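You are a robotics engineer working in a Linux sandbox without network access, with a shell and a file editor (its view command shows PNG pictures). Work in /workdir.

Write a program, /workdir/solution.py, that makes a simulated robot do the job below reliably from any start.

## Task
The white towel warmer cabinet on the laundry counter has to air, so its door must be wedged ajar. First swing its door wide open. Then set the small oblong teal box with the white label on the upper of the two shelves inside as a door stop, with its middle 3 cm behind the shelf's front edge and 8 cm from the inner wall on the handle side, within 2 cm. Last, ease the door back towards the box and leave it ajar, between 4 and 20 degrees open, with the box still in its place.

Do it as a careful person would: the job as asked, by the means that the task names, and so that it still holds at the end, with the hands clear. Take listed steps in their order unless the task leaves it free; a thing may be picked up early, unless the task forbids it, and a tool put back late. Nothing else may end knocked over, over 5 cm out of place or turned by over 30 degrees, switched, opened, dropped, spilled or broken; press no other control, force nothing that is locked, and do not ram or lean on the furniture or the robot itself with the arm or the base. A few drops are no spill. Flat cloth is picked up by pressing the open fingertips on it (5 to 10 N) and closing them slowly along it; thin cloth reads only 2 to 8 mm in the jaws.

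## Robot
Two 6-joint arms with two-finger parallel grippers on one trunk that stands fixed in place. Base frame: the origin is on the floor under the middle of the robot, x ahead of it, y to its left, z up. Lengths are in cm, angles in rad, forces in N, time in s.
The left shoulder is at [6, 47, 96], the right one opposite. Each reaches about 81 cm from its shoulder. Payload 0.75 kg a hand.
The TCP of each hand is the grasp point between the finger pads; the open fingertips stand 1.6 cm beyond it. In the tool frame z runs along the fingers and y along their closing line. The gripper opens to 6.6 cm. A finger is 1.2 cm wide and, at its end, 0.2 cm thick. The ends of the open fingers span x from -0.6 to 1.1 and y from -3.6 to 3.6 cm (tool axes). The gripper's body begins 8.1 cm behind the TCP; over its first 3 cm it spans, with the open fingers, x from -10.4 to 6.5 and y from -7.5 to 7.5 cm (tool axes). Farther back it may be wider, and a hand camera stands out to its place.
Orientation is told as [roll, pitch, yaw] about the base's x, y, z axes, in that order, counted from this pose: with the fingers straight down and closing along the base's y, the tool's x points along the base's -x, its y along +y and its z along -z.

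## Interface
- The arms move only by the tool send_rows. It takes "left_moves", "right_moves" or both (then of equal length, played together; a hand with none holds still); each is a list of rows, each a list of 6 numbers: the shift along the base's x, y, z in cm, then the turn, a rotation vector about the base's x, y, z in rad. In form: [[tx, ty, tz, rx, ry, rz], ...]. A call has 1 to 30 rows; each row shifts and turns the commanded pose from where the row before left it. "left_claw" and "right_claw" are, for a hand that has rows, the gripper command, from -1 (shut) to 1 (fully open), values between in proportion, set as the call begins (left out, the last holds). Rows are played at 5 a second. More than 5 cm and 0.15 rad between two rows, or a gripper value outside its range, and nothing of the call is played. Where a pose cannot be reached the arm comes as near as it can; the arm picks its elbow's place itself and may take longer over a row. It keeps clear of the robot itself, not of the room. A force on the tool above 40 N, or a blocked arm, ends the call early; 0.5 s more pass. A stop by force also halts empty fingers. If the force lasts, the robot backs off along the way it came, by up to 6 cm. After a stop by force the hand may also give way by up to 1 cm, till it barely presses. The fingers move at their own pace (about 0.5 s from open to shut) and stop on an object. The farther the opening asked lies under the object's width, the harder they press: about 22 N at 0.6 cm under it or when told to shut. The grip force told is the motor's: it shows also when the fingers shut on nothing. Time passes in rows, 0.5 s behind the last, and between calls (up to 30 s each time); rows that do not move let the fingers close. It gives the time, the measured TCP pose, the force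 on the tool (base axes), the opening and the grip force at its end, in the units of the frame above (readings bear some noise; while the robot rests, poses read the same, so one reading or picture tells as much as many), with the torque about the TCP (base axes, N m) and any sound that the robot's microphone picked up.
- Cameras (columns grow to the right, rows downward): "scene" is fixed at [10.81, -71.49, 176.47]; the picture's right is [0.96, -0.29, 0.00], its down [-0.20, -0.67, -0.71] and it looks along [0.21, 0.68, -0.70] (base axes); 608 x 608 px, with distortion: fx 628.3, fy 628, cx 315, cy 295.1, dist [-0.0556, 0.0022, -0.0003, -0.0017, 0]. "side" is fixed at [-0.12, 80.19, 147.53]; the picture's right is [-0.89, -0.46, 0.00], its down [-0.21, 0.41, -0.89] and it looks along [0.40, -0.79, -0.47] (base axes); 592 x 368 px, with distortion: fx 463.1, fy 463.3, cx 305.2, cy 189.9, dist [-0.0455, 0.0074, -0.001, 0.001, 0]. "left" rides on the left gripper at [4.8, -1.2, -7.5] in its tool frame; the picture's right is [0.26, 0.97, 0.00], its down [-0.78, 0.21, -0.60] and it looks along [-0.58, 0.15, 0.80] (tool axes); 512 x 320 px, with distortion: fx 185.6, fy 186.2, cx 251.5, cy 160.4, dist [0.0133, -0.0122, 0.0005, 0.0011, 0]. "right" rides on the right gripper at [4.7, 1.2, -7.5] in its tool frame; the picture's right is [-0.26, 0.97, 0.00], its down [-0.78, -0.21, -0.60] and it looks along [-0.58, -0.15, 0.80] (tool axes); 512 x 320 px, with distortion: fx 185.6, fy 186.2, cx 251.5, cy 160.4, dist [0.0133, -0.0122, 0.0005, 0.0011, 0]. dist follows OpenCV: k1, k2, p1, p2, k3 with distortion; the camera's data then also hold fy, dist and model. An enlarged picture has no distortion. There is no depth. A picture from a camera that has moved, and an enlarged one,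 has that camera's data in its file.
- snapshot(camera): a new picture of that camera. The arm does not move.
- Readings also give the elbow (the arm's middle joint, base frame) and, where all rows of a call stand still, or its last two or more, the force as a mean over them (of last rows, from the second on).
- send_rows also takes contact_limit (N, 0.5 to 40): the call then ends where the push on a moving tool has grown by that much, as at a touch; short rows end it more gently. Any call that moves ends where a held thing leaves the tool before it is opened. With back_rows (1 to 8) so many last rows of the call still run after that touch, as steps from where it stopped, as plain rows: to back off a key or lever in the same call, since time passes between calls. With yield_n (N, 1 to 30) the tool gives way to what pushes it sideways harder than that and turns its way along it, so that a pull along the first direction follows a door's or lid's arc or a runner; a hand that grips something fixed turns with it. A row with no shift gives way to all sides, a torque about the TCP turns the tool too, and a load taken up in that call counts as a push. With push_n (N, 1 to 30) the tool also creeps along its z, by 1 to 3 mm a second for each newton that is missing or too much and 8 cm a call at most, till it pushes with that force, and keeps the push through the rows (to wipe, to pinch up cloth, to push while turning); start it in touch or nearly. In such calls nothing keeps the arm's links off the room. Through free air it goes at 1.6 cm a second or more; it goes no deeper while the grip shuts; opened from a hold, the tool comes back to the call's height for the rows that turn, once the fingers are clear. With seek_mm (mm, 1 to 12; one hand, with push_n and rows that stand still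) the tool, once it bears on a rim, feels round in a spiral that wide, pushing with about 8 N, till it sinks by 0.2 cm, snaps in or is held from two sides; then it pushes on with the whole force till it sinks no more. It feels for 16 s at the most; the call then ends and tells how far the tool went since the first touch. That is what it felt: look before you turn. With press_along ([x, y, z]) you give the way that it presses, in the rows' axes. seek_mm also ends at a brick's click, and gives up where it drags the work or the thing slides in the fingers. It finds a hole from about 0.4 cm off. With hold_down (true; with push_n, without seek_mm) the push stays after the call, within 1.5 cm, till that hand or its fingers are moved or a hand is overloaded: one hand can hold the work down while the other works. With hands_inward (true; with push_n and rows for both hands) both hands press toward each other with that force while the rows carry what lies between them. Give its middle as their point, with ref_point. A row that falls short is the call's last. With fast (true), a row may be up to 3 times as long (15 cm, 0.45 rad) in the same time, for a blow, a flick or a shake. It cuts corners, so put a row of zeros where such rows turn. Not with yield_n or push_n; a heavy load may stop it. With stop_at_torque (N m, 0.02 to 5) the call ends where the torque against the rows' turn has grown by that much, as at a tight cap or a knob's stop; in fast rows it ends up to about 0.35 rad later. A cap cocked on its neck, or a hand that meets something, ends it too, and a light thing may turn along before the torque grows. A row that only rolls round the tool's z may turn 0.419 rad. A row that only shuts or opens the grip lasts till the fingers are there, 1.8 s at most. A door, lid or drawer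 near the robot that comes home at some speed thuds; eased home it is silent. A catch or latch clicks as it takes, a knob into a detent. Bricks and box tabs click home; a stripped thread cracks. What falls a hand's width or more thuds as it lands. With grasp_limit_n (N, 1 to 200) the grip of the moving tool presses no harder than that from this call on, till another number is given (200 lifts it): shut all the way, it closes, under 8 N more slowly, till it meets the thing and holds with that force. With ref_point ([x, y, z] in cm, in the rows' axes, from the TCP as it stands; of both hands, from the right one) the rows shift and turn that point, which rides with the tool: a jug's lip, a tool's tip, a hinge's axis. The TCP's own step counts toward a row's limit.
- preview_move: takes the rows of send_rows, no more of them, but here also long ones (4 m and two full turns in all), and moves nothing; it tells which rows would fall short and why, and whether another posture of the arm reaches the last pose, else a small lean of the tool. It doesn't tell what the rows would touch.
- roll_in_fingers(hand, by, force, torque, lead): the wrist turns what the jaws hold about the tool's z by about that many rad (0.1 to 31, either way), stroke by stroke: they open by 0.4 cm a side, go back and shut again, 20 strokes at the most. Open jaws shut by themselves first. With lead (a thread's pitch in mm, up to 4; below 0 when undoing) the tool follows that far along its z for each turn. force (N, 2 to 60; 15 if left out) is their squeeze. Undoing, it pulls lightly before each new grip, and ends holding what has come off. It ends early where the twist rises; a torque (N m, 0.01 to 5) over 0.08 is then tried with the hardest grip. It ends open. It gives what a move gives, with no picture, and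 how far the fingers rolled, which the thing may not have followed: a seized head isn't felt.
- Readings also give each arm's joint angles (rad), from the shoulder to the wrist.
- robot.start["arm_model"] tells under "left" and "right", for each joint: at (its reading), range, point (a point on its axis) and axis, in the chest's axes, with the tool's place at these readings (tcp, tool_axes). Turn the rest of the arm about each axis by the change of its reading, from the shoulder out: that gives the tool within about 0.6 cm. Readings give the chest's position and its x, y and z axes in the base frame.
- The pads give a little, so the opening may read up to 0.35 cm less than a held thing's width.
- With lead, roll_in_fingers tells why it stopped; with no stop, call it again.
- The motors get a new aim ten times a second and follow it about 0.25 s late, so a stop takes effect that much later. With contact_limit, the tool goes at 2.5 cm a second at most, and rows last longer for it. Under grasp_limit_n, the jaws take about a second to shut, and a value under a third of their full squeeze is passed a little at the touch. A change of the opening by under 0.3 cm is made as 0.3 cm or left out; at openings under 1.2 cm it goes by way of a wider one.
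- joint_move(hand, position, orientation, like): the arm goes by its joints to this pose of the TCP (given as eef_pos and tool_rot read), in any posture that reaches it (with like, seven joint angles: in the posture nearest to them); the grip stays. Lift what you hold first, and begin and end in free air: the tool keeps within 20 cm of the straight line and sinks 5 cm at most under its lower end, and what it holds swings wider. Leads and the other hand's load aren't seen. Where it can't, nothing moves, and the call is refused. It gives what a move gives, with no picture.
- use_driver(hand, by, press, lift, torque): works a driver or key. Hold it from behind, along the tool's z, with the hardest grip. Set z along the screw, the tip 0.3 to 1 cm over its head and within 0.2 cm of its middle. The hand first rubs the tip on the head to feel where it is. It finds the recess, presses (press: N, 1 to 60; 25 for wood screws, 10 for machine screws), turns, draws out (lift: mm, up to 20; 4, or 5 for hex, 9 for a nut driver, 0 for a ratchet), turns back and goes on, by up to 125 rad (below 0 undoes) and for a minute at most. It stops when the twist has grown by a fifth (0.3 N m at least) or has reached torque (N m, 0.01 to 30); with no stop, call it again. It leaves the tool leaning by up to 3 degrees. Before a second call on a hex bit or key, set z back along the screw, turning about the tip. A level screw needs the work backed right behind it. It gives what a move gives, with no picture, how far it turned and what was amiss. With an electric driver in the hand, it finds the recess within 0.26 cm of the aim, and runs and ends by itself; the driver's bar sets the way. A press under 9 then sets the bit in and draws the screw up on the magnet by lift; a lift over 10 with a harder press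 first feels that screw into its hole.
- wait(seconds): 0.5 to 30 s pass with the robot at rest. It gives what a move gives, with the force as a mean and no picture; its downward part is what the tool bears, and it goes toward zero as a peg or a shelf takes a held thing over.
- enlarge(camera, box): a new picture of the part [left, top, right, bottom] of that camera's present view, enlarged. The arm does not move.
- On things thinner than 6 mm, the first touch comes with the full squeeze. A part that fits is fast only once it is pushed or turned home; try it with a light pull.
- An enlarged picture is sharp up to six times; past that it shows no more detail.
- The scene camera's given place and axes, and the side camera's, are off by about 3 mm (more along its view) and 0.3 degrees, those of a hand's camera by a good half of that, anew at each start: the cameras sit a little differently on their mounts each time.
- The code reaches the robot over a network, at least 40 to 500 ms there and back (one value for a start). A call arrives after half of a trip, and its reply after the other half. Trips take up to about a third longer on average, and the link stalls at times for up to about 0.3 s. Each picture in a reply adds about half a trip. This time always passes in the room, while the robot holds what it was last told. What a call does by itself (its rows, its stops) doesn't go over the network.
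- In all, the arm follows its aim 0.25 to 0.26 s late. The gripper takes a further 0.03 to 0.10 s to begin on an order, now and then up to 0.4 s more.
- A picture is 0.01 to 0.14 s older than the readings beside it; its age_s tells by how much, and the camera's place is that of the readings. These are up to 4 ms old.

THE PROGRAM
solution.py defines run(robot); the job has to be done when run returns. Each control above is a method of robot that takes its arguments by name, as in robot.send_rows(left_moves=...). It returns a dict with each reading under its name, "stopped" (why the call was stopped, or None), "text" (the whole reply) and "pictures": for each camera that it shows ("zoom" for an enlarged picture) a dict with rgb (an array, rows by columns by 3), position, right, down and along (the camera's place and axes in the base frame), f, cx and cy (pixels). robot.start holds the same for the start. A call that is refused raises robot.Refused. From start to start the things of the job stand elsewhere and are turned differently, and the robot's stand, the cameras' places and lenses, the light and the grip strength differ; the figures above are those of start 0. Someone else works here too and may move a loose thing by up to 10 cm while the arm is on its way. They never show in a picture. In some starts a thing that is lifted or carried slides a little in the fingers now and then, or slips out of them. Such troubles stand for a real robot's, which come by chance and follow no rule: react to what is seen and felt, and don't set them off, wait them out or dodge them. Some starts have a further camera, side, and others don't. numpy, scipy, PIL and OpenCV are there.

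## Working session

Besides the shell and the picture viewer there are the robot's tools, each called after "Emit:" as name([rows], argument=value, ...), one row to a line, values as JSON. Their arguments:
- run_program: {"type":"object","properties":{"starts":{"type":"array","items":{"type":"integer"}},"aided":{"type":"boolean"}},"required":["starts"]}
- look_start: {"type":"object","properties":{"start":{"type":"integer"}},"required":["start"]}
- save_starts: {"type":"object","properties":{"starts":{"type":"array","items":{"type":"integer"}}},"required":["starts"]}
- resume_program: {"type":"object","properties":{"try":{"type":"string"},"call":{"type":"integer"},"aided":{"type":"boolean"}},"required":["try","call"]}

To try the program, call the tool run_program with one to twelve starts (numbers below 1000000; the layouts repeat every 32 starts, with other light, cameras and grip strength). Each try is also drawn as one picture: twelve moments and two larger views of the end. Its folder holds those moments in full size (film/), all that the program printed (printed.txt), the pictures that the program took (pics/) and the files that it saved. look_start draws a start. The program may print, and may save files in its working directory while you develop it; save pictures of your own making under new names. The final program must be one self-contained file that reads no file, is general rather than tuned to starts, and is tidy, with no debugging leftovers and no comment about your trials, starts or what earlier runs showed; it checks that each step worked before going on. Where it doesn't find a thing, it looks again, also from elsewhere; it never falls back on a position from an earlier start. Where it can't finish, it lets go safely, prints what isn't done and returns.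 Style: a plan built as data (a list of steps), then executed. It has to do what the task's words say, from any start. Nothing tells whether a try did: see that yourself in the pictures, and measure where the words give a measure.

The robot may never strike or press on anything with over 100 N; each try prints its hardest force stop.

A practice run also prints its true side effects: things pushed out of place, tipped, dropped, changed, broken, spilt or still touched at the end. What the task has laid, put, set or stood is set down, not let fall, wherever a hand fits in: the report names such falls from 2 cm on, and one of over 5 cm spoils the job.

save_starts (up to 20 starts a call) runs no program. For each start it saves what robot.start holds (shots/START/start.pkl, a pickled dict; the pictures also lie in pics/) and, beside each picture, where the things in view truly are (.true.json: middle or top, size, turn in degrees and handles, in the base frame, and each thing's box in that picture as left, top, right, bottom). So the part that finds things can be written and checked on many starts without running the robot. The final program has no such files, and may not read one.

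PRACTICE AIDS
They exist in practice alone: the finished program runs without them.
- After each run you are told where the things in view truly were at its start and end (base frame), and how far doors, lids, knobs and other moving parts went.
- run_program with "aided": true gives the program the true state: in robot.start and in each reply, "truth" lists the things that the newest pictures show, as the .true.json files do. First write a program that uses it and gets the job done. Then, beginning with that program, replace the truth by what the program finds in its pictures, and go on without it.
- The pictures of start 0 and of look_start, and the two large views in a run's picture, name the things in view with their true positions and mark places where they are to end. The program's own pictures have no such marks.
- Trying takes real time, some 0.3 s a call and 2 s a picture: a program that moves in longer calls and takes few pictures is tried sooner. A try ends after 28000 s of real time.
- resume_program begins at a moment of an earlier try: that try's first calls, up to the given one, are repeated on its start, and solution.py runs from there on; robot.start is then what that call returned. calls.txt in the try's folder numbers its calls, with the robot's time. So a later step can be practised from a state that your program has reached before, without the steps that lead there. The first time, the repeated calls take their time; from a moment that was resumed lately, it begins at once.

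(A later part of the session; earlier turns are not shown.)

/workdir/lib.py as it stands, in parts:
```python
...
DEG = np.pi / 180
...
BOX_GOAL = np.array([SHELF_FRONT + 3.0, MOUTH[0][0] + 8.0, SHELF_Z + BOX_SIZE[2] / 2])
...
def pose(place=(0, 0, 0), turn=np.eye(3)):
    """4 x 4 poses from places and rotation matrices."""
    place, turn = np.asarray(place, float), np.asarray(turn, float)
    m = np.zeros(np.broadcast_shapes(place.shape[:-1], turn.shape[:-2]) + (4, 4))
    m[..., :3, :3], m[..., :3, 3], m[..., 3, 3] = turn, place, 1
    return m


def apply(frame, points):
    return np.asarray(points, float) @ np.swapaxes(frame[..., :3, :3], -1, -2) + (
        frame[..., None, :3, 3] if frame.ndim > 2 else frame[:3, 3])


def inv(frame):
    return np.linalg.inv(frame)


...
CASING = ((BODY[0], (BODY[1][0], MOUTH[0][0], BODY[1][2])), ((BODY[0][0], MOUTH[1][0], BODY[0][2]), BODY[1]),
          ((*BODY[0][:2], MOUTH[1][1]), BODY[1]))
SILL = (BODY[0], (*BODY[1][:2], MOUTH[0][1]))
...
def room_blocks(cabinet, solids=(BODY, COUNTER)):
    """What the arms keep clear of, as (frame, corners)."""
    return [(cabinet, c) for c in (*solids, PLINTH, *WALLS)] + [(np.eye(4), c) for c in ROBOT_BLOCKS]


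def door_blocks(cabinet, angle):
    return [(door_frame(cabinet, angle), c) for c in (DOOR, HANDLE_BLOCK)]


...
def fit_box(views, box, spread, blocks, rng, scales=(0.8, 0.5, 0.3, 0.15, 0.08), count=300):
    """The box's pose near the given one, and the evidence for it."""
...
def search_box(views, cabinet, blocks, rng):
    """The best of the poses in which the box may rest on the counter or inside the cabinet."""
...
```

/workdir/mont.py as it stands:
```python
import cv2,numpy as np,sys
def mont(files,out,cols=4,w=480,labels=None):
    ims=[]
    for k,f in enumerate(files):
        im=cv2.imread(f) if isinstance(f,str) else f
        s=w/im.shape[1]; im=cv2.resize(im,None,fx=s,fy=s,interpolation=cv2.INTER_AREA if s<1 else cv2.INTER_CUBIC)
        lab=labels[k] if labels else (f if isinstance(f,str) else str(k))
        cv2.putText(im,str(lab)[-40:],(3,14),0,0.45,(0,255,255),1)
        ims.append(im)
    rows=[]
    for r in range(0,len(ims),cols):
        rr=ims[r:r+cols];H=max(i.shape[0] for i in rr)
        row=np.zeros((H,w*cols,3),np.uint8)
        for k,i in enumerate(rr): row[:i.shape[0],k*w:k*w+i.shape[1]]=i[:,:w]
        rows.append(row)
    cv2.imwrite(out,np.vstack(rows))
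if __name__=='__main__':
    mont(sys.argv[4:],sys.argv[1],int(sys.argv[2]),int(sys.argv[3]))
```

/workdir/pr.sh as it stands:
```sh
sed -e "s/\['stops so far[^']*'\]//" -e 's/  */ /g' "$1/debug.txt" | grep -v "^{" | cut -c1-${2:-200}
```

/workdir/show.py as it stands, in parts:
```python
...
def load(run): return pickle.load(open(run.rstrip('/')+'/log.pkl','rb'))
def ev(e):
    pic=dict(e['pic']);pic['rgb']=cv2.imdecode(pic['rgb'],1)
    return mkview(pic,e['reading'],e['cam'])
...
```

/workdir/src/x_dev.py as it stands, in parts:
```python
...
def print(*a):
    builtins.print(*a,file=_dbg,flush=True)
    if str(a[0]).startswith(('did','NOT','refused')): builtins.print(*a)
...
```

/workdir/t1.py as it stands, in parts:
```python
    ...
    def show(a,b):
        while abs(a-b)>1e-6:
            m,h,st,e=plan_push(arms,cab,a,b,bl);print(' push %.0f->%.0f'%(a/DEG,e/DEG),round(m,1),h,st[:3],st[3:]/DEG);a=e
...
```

```bash
cd /workdir && python - <<'EOF'
import cv2,numpy as np
from mont import mont
d='runs/018_start11/pics/'
ims=[cv2.imread(d+f) for f in ('092_scene.png','093_side.png','095_scene.png','096_side.png')]
mont(ims,'v/show.png',2,900,['scene 37','side 37','scene 43','side 43'])
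EOF
for d in runs/01[6789]_*; do echo -n "${d#runs/} "; sh pr.sh $d | sed -n '/done: check/,$p' | grep -E "^ door|plan push" | awk '/door/{printf "%s(%s) ",$NF,$7} /plan/{$1="";$2="";printf "[%s] ",$0}'; echo; done
```

```text
016_start1 96.8(96.0) [  3.5 left [ 39. 111.5 0. ] [25. 15. 0.] 37] 39.9(40.6) 39.8(39.5) [  3.2 right [ 27. 111.5 0.6] [-75. 15. 0.] 11] 12.6(14.0) 11.0(11.0) 11.0(11.0) 
016_start26 96.2(96.0) [  3.5 left [ 39. 111.5 0. ] [25. 15. 0.] 44] 46.4(47.0) 46.3(46.5) [  3.5 right [ 39. 111.5 0. ] [-25. 15. 0.] 11] 14.2(14.4) 11.4(11.0) 11.4(11.5) 
016_start29 95.2(96.5) [  2.4 left [ 39. 111.5 0.6] [ 0. 35. -90.] 11] 13.1(14.0) 9.7(11.0) 9.7(11.0) 
016_start8 97.4(96.0) [  3.2 left [ 39. 111.5 0.6] [ 0. 35. -90.] 11] 13.6(14.0) 11.3(11.0) 11.3(11.5) 
017_start10 96.7(96.5) [  3.4 left [ 39. 111.5 0. ] [25. 15. 0.] 31] 34.1(33.8) 34.1(34.0) [  3.2 right [ 27. 111.5 0. ] [-50. 15. 0.] 11] 13.5(13.9) 11.7(11.0) 11.7(11.5) 
017_start2 96.7(96.0) [  3.5 left [ 39. 111.5 0. ] [25. 15. 0.] 37] 40.3(40.6) 40.3(40.0) [  3.5 right [ 39. 111.5 0. ] [-75. 15. 0.] 11] 14.1(14.5) 11.1(11.0) 11.1(11.0) 
017_start3 95.9(96.5) [  3.3 left [ 39. 111.5 0. ] [25. 15. 0.] 24] 27.8(27.3) 27.7(27.5) [  4.0 right [ 33. 111.5 0. ] [-50. 35. 0.] 11] 14.0(14.0) 11.0(11.0) 11.0(11.0) 
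017_start4 96.9(96.0) [  3.5 left [ 39. 111.5 0. ] [25. 15. 0.] 31] 32.2(33.6) 32.1(32.0) [  3.2 left [ 27. 111.5 0. ] [25. 15. 90.] 11] 12.4(14.9) 11.1(11.0) 11.1(11.0) 11.1(11.0) 
017_start5 97.3(96.5) [  2.3 left [ 39. 111.5 0.6] [ 0. 55. 0.] 11] 13.5(14.0) 11.6(11.0) 11.6(11.5) 
017_start6 96.8(96.5) [  3.4 left [ 39. 111.5 0. ] [25. 15. 0.] 37] 40.7(40.8) 40.7(40.5) [  3.5 right [ 39. 111.5 0. ] [-75. 15. 0.] 11] 14.1(14.2) 11.3(11.0) 11.3(11.0) 
017_start7 97.0(96.5) [  2.4 left [ 39. 111.5 0.6] [ 0. 55. 0.] 11] 13.8(14.0) 11.2(11.0) 11.2(11.0) 
017_start9 97.3(96.0) [  2.5 left [ 39. 111.5 0.6] [ 0. 55. 0.] 11] 14.0(14.0) 11.1(11.0) 11.1(11.0) 
018_start11 96.1(96.0) [  3.5 left [ 39. 111.5 0. ] [25. 15. 0.] 31] 37.1(33.6) 42.8(37.5) [  3.5 right [ 39. 111.5 0. ] [-50. 15. 0.] 11] 14.5(14.4) 11.0(11.0) 11.0(11.0) 
018_start12 96.2(96.0) [  3.4 left [ 39. 111.5 0. ] [25. 15. 0.] 24] 25.9(27.2) 25.9(26.0) [  4.0 right [ 33. 111.5 0. ] [-50. 35. 0.] 11] 13.7(14.2) 11.3(11.0) 11.3(11.5) 
018_start13 95.5(95.5) [  3.4 left [ 39. 111.5 0. ] [25. 15. 0.] 24] 29.2(27.1) 29.2(29.0) [  3.6 right [ 33. 111.5 0. ] [-50. 35. 0.] 11] 13.8(14.2) 11.2(11.0) 11.2(11.0) 
018_start14 95.7(96.0) [  3.4 left [ 39. 111.5 0. ] [25. 15. 0.] 24] 28.1(27.2) 28.1(27.5) [  3.9 right [ 33. 111.5 0. ] [-50. 35. 0.] 11] 13.5(14.5) 11.0(11.0) 11.0(11.0) 
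018_start15 96.2(96.5) [  3.3 left [ 39. 111.5 0. ] [25. 15. 0.] 24] 26.7(27.3) 26.9(26.5) [  4.0 right [ 33. 111.5 0. ] [-50. 35. 0.] 11] 13.7(14.6) 11.2(11.0) 11.2(11.0) 
018_start16 96.9(96.0) [  3.5 left [ 39. 111.5 0. ] [25. 15. 0.] 37] 40.5(40.6) 40.5(40.5) [  3.5 right [ 39. 111.5 0. ] [-75. 15. 0.] 11] 14.5(14.6) 10.4(11.0) 10.4(10.5) 
018_start17 96.3(96.0) [  3.5 left [ 39. 111.5 0. ] [25. 15. 0.] 37] 38.6(39.3) 38.6(38.5) [  3.2 right [ 27. 111.5 0.6] [-75. 15. 0.] 11] 13.8(14.5) 11.2(11.0) 11.2(11.0) 
018_start4 97.1(96.0) [  3.5 left [ 39. 111.5 0. ] [25. 15. 0.] 31] 32.4(33.6) 32.4(33.0) [  3.2 left [ 27. 111.5 0. ] [25. 15. 90.] 11] 12.5(15.2) 10.9(11.0) 10.9(11.0) 
019_start18 96.3(96.0) [  3.5 left [ 39. 111.5 0. ] [25. 15. 0.] 37] 40.3(39.9) 40.2(40.0) [  3.5 right [ 39. 111.5 0. ] [-75. 15. 0.] 11] 14.4(14.5) 11.5(11.0) 11.5(11.0) 
019_start19 96.0(96.0) [  3.4 left [ 39. 111.5 0. ] [25. 15. 0.] 24] 26.9(26.6) 26.9(27.0) [  4.0 right [ 33. 111.5 0. ] [-50. 35. 0.] 11] 14.1(14.1) 11.0(11.0) 11.0(11.0) 
019_start20 96.0(96.0) [  3.4 left [ 39. 111.5 0. ] [25. 15. 0.] 24] 27.5(27.2) 27.4(27.5) [  4.0 right [ 33. 111.5 0. ] [-50. 35. 0.] 11] 14.0(14.5) 11.2(11.0) 11.2(11.0) 
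019_start21 96.5(96.5) [  3.5 left [ 39. 111.5 0. ] [25. 15. 0.] 50] 53.7(53.6) 53.7(53.5) [  3.5 right [ 39. 111.5 0. ] [-50. 15. 0.] 11] 14.1(14.0) 11.0(11.0) 11.0(11.0) 
019_start22 96.3(96.5) [  2.5 left [ 39. 111.5 0.6] [ 0. 35. -90.] 11] 13.7(14.0) 10.9(11.0) 10.9(10.5) 
019_start23 96.3(95.5) [  3.5 left [ 39. 111.5 0. ] [25. 15. 0.] 44] 46.8(47.0) 46.8(46.5) [  3.5 right [ 39. 111.5 0. ] [-50. 15. 0.] 11] 13.8(14.4) 11.3(11.0) 11.3(11.0) 
019_start24 96.4(96.0) [  3.5 left [ 39. 111.5 0. ] [25. 15. 0.] 44] 47.6(47.3) 47.6(47.5) [  3.5 right [ 39. 111.5 0. ] [-75. 15. 0.] 11] 14.3(14.6) 11.2(11.0) 11.2(11.0) 
019_start25 96.1(96.0) [  3.5 left [ 39. 111.5 0. ] [25. 15. 0.] 37] 40.2(40.6) 40.1(40.5) [  3.5 right [ 39. 111.5 0. ] [-75. 15. 0.] 11] 14.2(14.6) 11.1(11.0) 11.1(11.0) 
019_start27 96.0(95.5) [  3.5 left [ 39. 111.5 0. ] [25. 15. 0.] 37] 40.0(39.7) 39.9(40.0) [  3.5 right [ 39. 111.5 0. ] [-75. 15. 0.] 11] 13.7(14.1) 10.6(11.0) 10.6(10.5) 
019_start28 96.7(96.0) [  3.4 left [ 39. 111.5 0. ] [25. 15. 0.] 24] 27.6(27.2) 27.5(27.5) [  4.0 right [ 33. 111.5 0. ] [-50. 35. 0.] 11] 14.0(14.5) 11.1(11.0) 11.1(11.0) 
019_start30 96.5(96.5) [  3.3 left [ 39. 111.5 0. ] [25. 15. 0.] 24] 26.6(27.3) 26.6(26.5) [  4.0 right [ 33. 111.5 0. ] [-50. 35. 0.] 11] 14.3(14.7) 10.9(11.0) 10.9(10.5) 
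019_start31 96.9(96.5) [  2.4 left [ 39. 111.5 0.6] [ 0. 55. 0.] 11] 13.5(14.0) 10.7(11.0) 10.7(10.5) 
```

View /workdir/v/show.png

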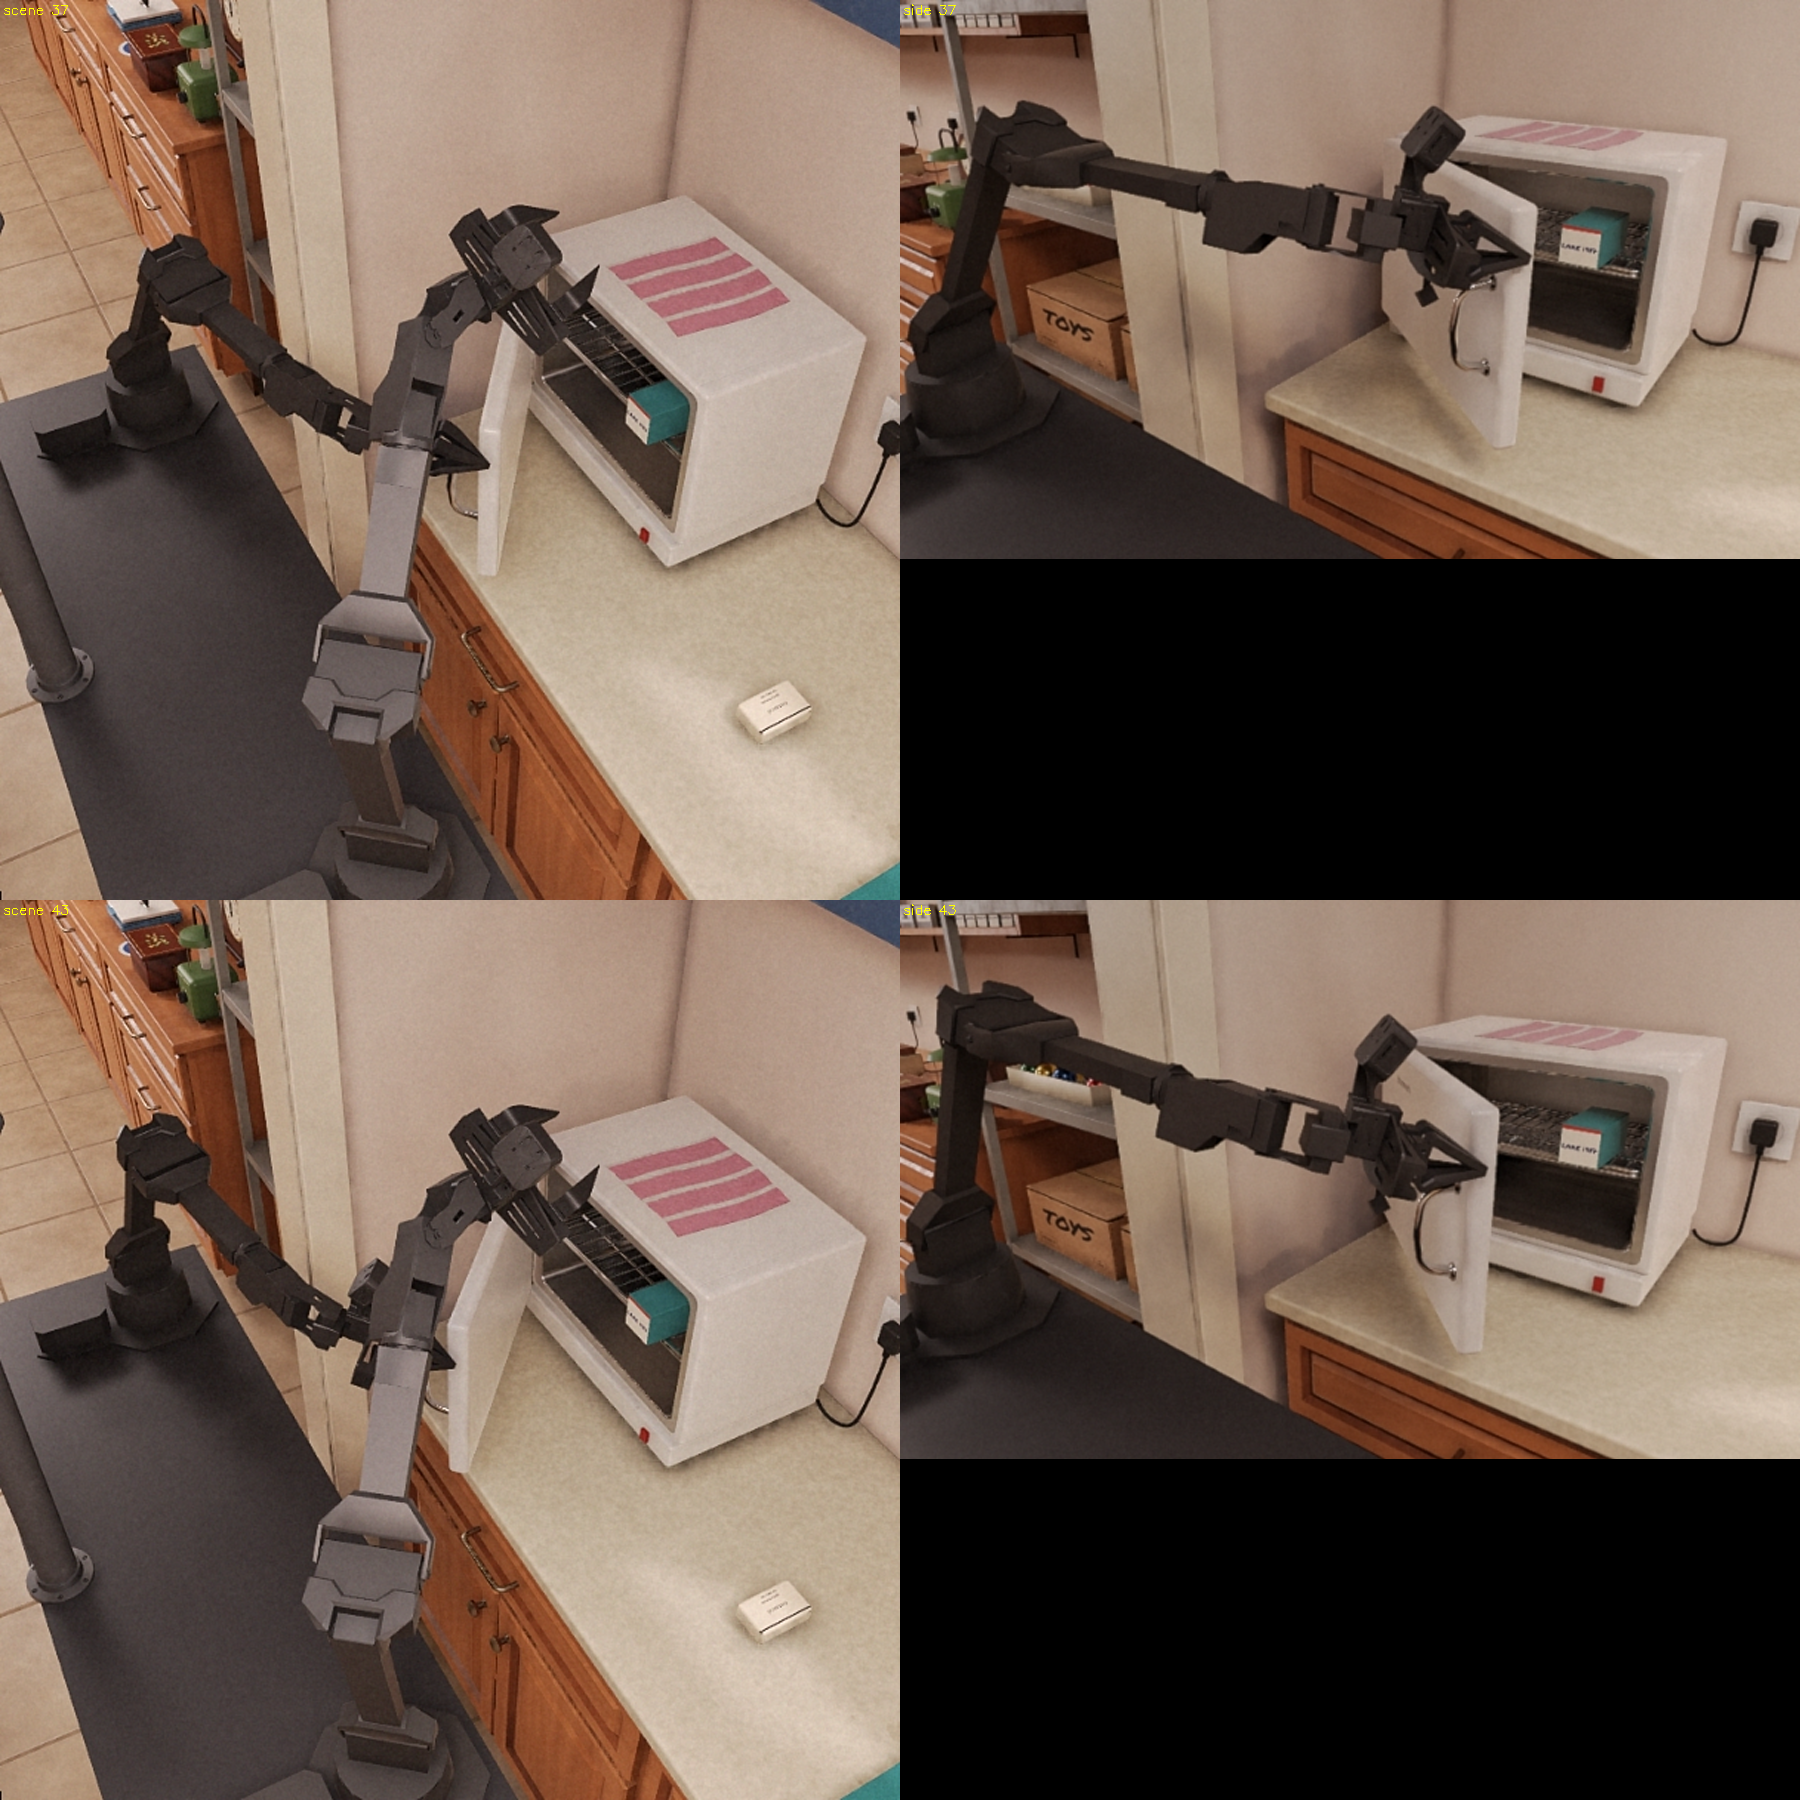

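```bash
cd /workdir && cat > t15.py <<'EOF'
import glob,re,sys
from show import *
rng=np.random.default_rng(0)
for d in sorted(glob.glob('runs/01[6789]_*')):
    L=load(d);vs=[]
    for e in L[-2:]:
        kind,vf,cab,angle,m=e['fits'][0]
        v,g=ev(e);v.frame=vf;vs.append(v)
    scr=room_blocks(cab,(*CASING,SILL))+door_blocks(cab,angle)[:1]
    out=[]
    for views in (vs,vs[:1]):
        b,mm=search_box(views,cab,scr,rng)
        out.append('search %3.0f %s'%(mm,(apply(inv(cab),b[:3,3])-BOX_GOAL).round(1) if b is not None else None))
        b,mm=fit_box(views,cab@pose(BOX_GOAL),(1,1,.3,DEG,DEG,6*DEG),scr,rng,(0.4,0.2,0.1),120)
        out.append('fit %3.0f %s'%(mm,(apply(inv(cab),b[:3,3])-BOX_GOAL).round(1)))
    print(d[5:],' | '.join(out),flush=True)
EOF
timeout 570 python t15.py
```

```text
016_start1 search 103 [-0.3 -0.2 -0.1] | fit 102 [-0.4 -0.2 -0.1] | search  67 [  8.1  11.4 -11.2] | fit  66 [-0.4 -0.2 -0.1]
016_start26 search  47 [-1.7  0.  -0.2] | fit  47 [-1.4  0.1 -0.3] | search   9 [ -0.4 -14.8 -19.8] | fit  -0 [-0. -0. -0.]
016_start29 search  13 [-13.6  10.6 -20. ] | fit  -2 [ 0.  -0.3 -0. ] | search   8 [-19.3  16.4 -17. ] | fit  -2 [ 0.1 -0.4  0.1]
016_start8 search  55 [ -5.4 -61.5 -16.4] | fit  17 [-0.3 -0.1 -0. ] | search  16 [ 2.  0. -0.] | fit  17 [-0.3 -0.1 -0. ]
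017_start10 search  96 [-1.4 -0.5  0. ] | fit  97 [-0.7 -0.5  0.1] | search  69 [ 10.    7.  -11.1] | fit  64 [ 0.2 -0.4  0. ]
017_start2 search  61 [ 1.2  0.  -0.3] | fit  60 [-0.  -0.1 -0.2] | search  41 [  9.2   2.2 -11.1] | fit  33 [-0.3 -0.2 -0.1]
017_start3 search  61 [-3.1 -1.6  0.1] | fit  55 [-2.  -0.8 -0.1] | search  34 [  7.7   3.7 -11.1] | fit  29 [-2.9 -0.7 -0.3]
017_start4 search  68 [  7.8   5.6 -11.2] | fit  60 [0.3 0.1 0.1] | search  68 [  7.8   5.6 -11.2] | fit  61 [0.3 0.1 0. ]
017_start5 search  76 [ 0.2 -0.4  0. ] | fit  76 [ 0.2 -0.3 -0.1] | search  76 [ 0.2 -0.4 -0. ] | fit  76 [ 0.2 -0.3 -0.1]
017_start6 search  93 [-1.6 -0.3 -0. ] | fit  92 [-1.5 -0.3 -0. ] | search  67 [ 10.2   6.3 -11.1] | fit  60 [-1.6 -0.2 -0.1]
017_start7 search  15 [-2.7  0.1  2.6] | fit  12 [-0.6 -0.6 -0.1] | search  12 [-33.7  27.2 -19.8] | fit   7 [ 0.1 -1.1  0. ]
017_start9 search  51 [ 6.8  1.2 -8.3] | fit  49 [ 0.1 -0.4 -0. ] | search  52 [ 6.8  1.2 -8.3] | fit  49 [ 0.1 -0.4 -0. ]
018_start11 search  66 [-0.3 -0.  -0. ] | fit  66 [-0.2 -0.  -0. ] | search  66 [-0.3 -0.  -0. ] | fit  66 [-0.3 -0.  -0. ]
018_start12 search  59 [ 2.9 -2.9 -8.4] | fit  45 [-0.2 -0.4 -0. ] | search  56 [  3.7  -3.  -11.1] | fit  45 [-0.2 -0.4 -0. ]
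018_start13 search  71 [ 4.6 12.  -8.4] | fit  65 [-0.1 -0.3 -0.1] | search  71 [ 4.6 12.  -8.4] | fit  65 [-0.2 -0.3 -0.1]
018_start14 search  77 [ 0.3 -0.2 -0.3] | fit  75 [-0.2 -0.2 -0.2] | search  57 [ 1.7 -0.4 -0. ] | fit  51 [ 0.2 -0.4 -0. ]
018_start15 search  61 [ 0.6 -0.3 -0.1] | fit  56 [ 0.1 -0.3 -0.1] | search  62 [ 0.8 -0.4 -0. ] | fit  57 [-0.3 -0.3 -0.1]
018_start16 search  51 [-1.6 -0.2 -0.1] | fit  51 [-1.1  0.4 -0.3] | search  13 [ -1.9 -14.6 -19.8] | fit  -0 [-0. -0. -0.]
018_start17 search 121 [-0.8 -0.1 -0.1] | fit 121 [-0.7 -0.1 -0.1] | search  68 [  7.8   6.5 -11.2] | fit  66 [-0.4 -0.1 -0.1]
018_start4 search  31 [-0.8 -3.2  2.6] | fit  27 [-0.6 -0.3 -0.1] | search  31 [  5.2   5.1 -11.1] | fit  27 [-0.6 -0.3 -0.1]
019_start18 search  65 [  8.6   4.7 -11.3] | fit  57 [ 0.4 -0.5 -0. ] | search  65 [  8.6   4.7 -11.3] | fit  57 [ 0.4 -0.6 -0. ]
019_start19 search  60 [-0.4 -0.  -0.1] | fit  60 [-0.3 -0.  -0.1] | search  60 [-0.4 -0.  -0.1] | fit  60 [-0.3 -0.  -0.1]
019_start20 search  91 [-0.2 -0.1 -0.2] | fit  91 [-0.1 -0.1 -0.1] | search  46 [ 5.1 -5.3 -8.4] | fit  39 [-0.2 -0.1  0. ]
019_start21 search  71 [ 4.1 10.7 -8.3] | fit  81 [-0.1  0.1 -0.3] | search  71 [ 4.1 10.6 -8.2] | fit  81 [-0.1  0.  -0.3]
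019_start22 search  67 [ 5.5 12.1 -8.4] | fit  67 [-0.1  0.1 -0. ] | search  68 [ 5.3 11.9 -8.3] | fit  67 [-0.   0.2 -0. ]
019_start23 search  95 [-0.3 -0.5 -0.1] | fit  95 [-0.3 -0.5 -0.1] | search  47 [  2.   -6.6 -11.2] | fit  41 [-0.3 -0.5  0. ]
019_start24 search  68 [  9.1   4.9 -11.2] | fit  55 [-0.2 -0.  -0.1] | search  68 [  9.1   4.8 -11.2] | fit  55 [-0.2 -0.  -0.1]
019_start25 search  52 [ 10.9   6.4 -11.2] | fit  49 [ 0.8 -0.7  0. ] | search  51 [ 10.8   6.3 -10.9] | fit  49 [ 0.8 -0.7  0. ]
019_start27 search  64 [-0.1 -0.1 -0.3] | fit  62 [-0.  -0.1 -0.3] | search  72 [-13.1 -63.8 -19.5] | fit  36 [-0.2 -0.   0. ]
019_start28 search  97 [-1.7 -0.8  0.1] | fit  97 [-1.7 -0.8  0.1] | search  41 [ 0.5 -2.7 -0.1] | fit  45 [-1.  -0.8 -0.2]
019_start30 search 113 [-0.  -0.3 -0.1] | fit 113 [-0.  -0.3 -0.1] | search  49 [ 1.3 -0.3  0. ] | fit  49 [-0.  -0.3 -0. ]
019_start31 search  56 [  2.4   4.1 -11.1] | fit  60 [-0.1  0.1 -0.1] | search  56 [  2.3   4.1 -11.1] | fit  60 [-0.1  0.1 -0.1]
```

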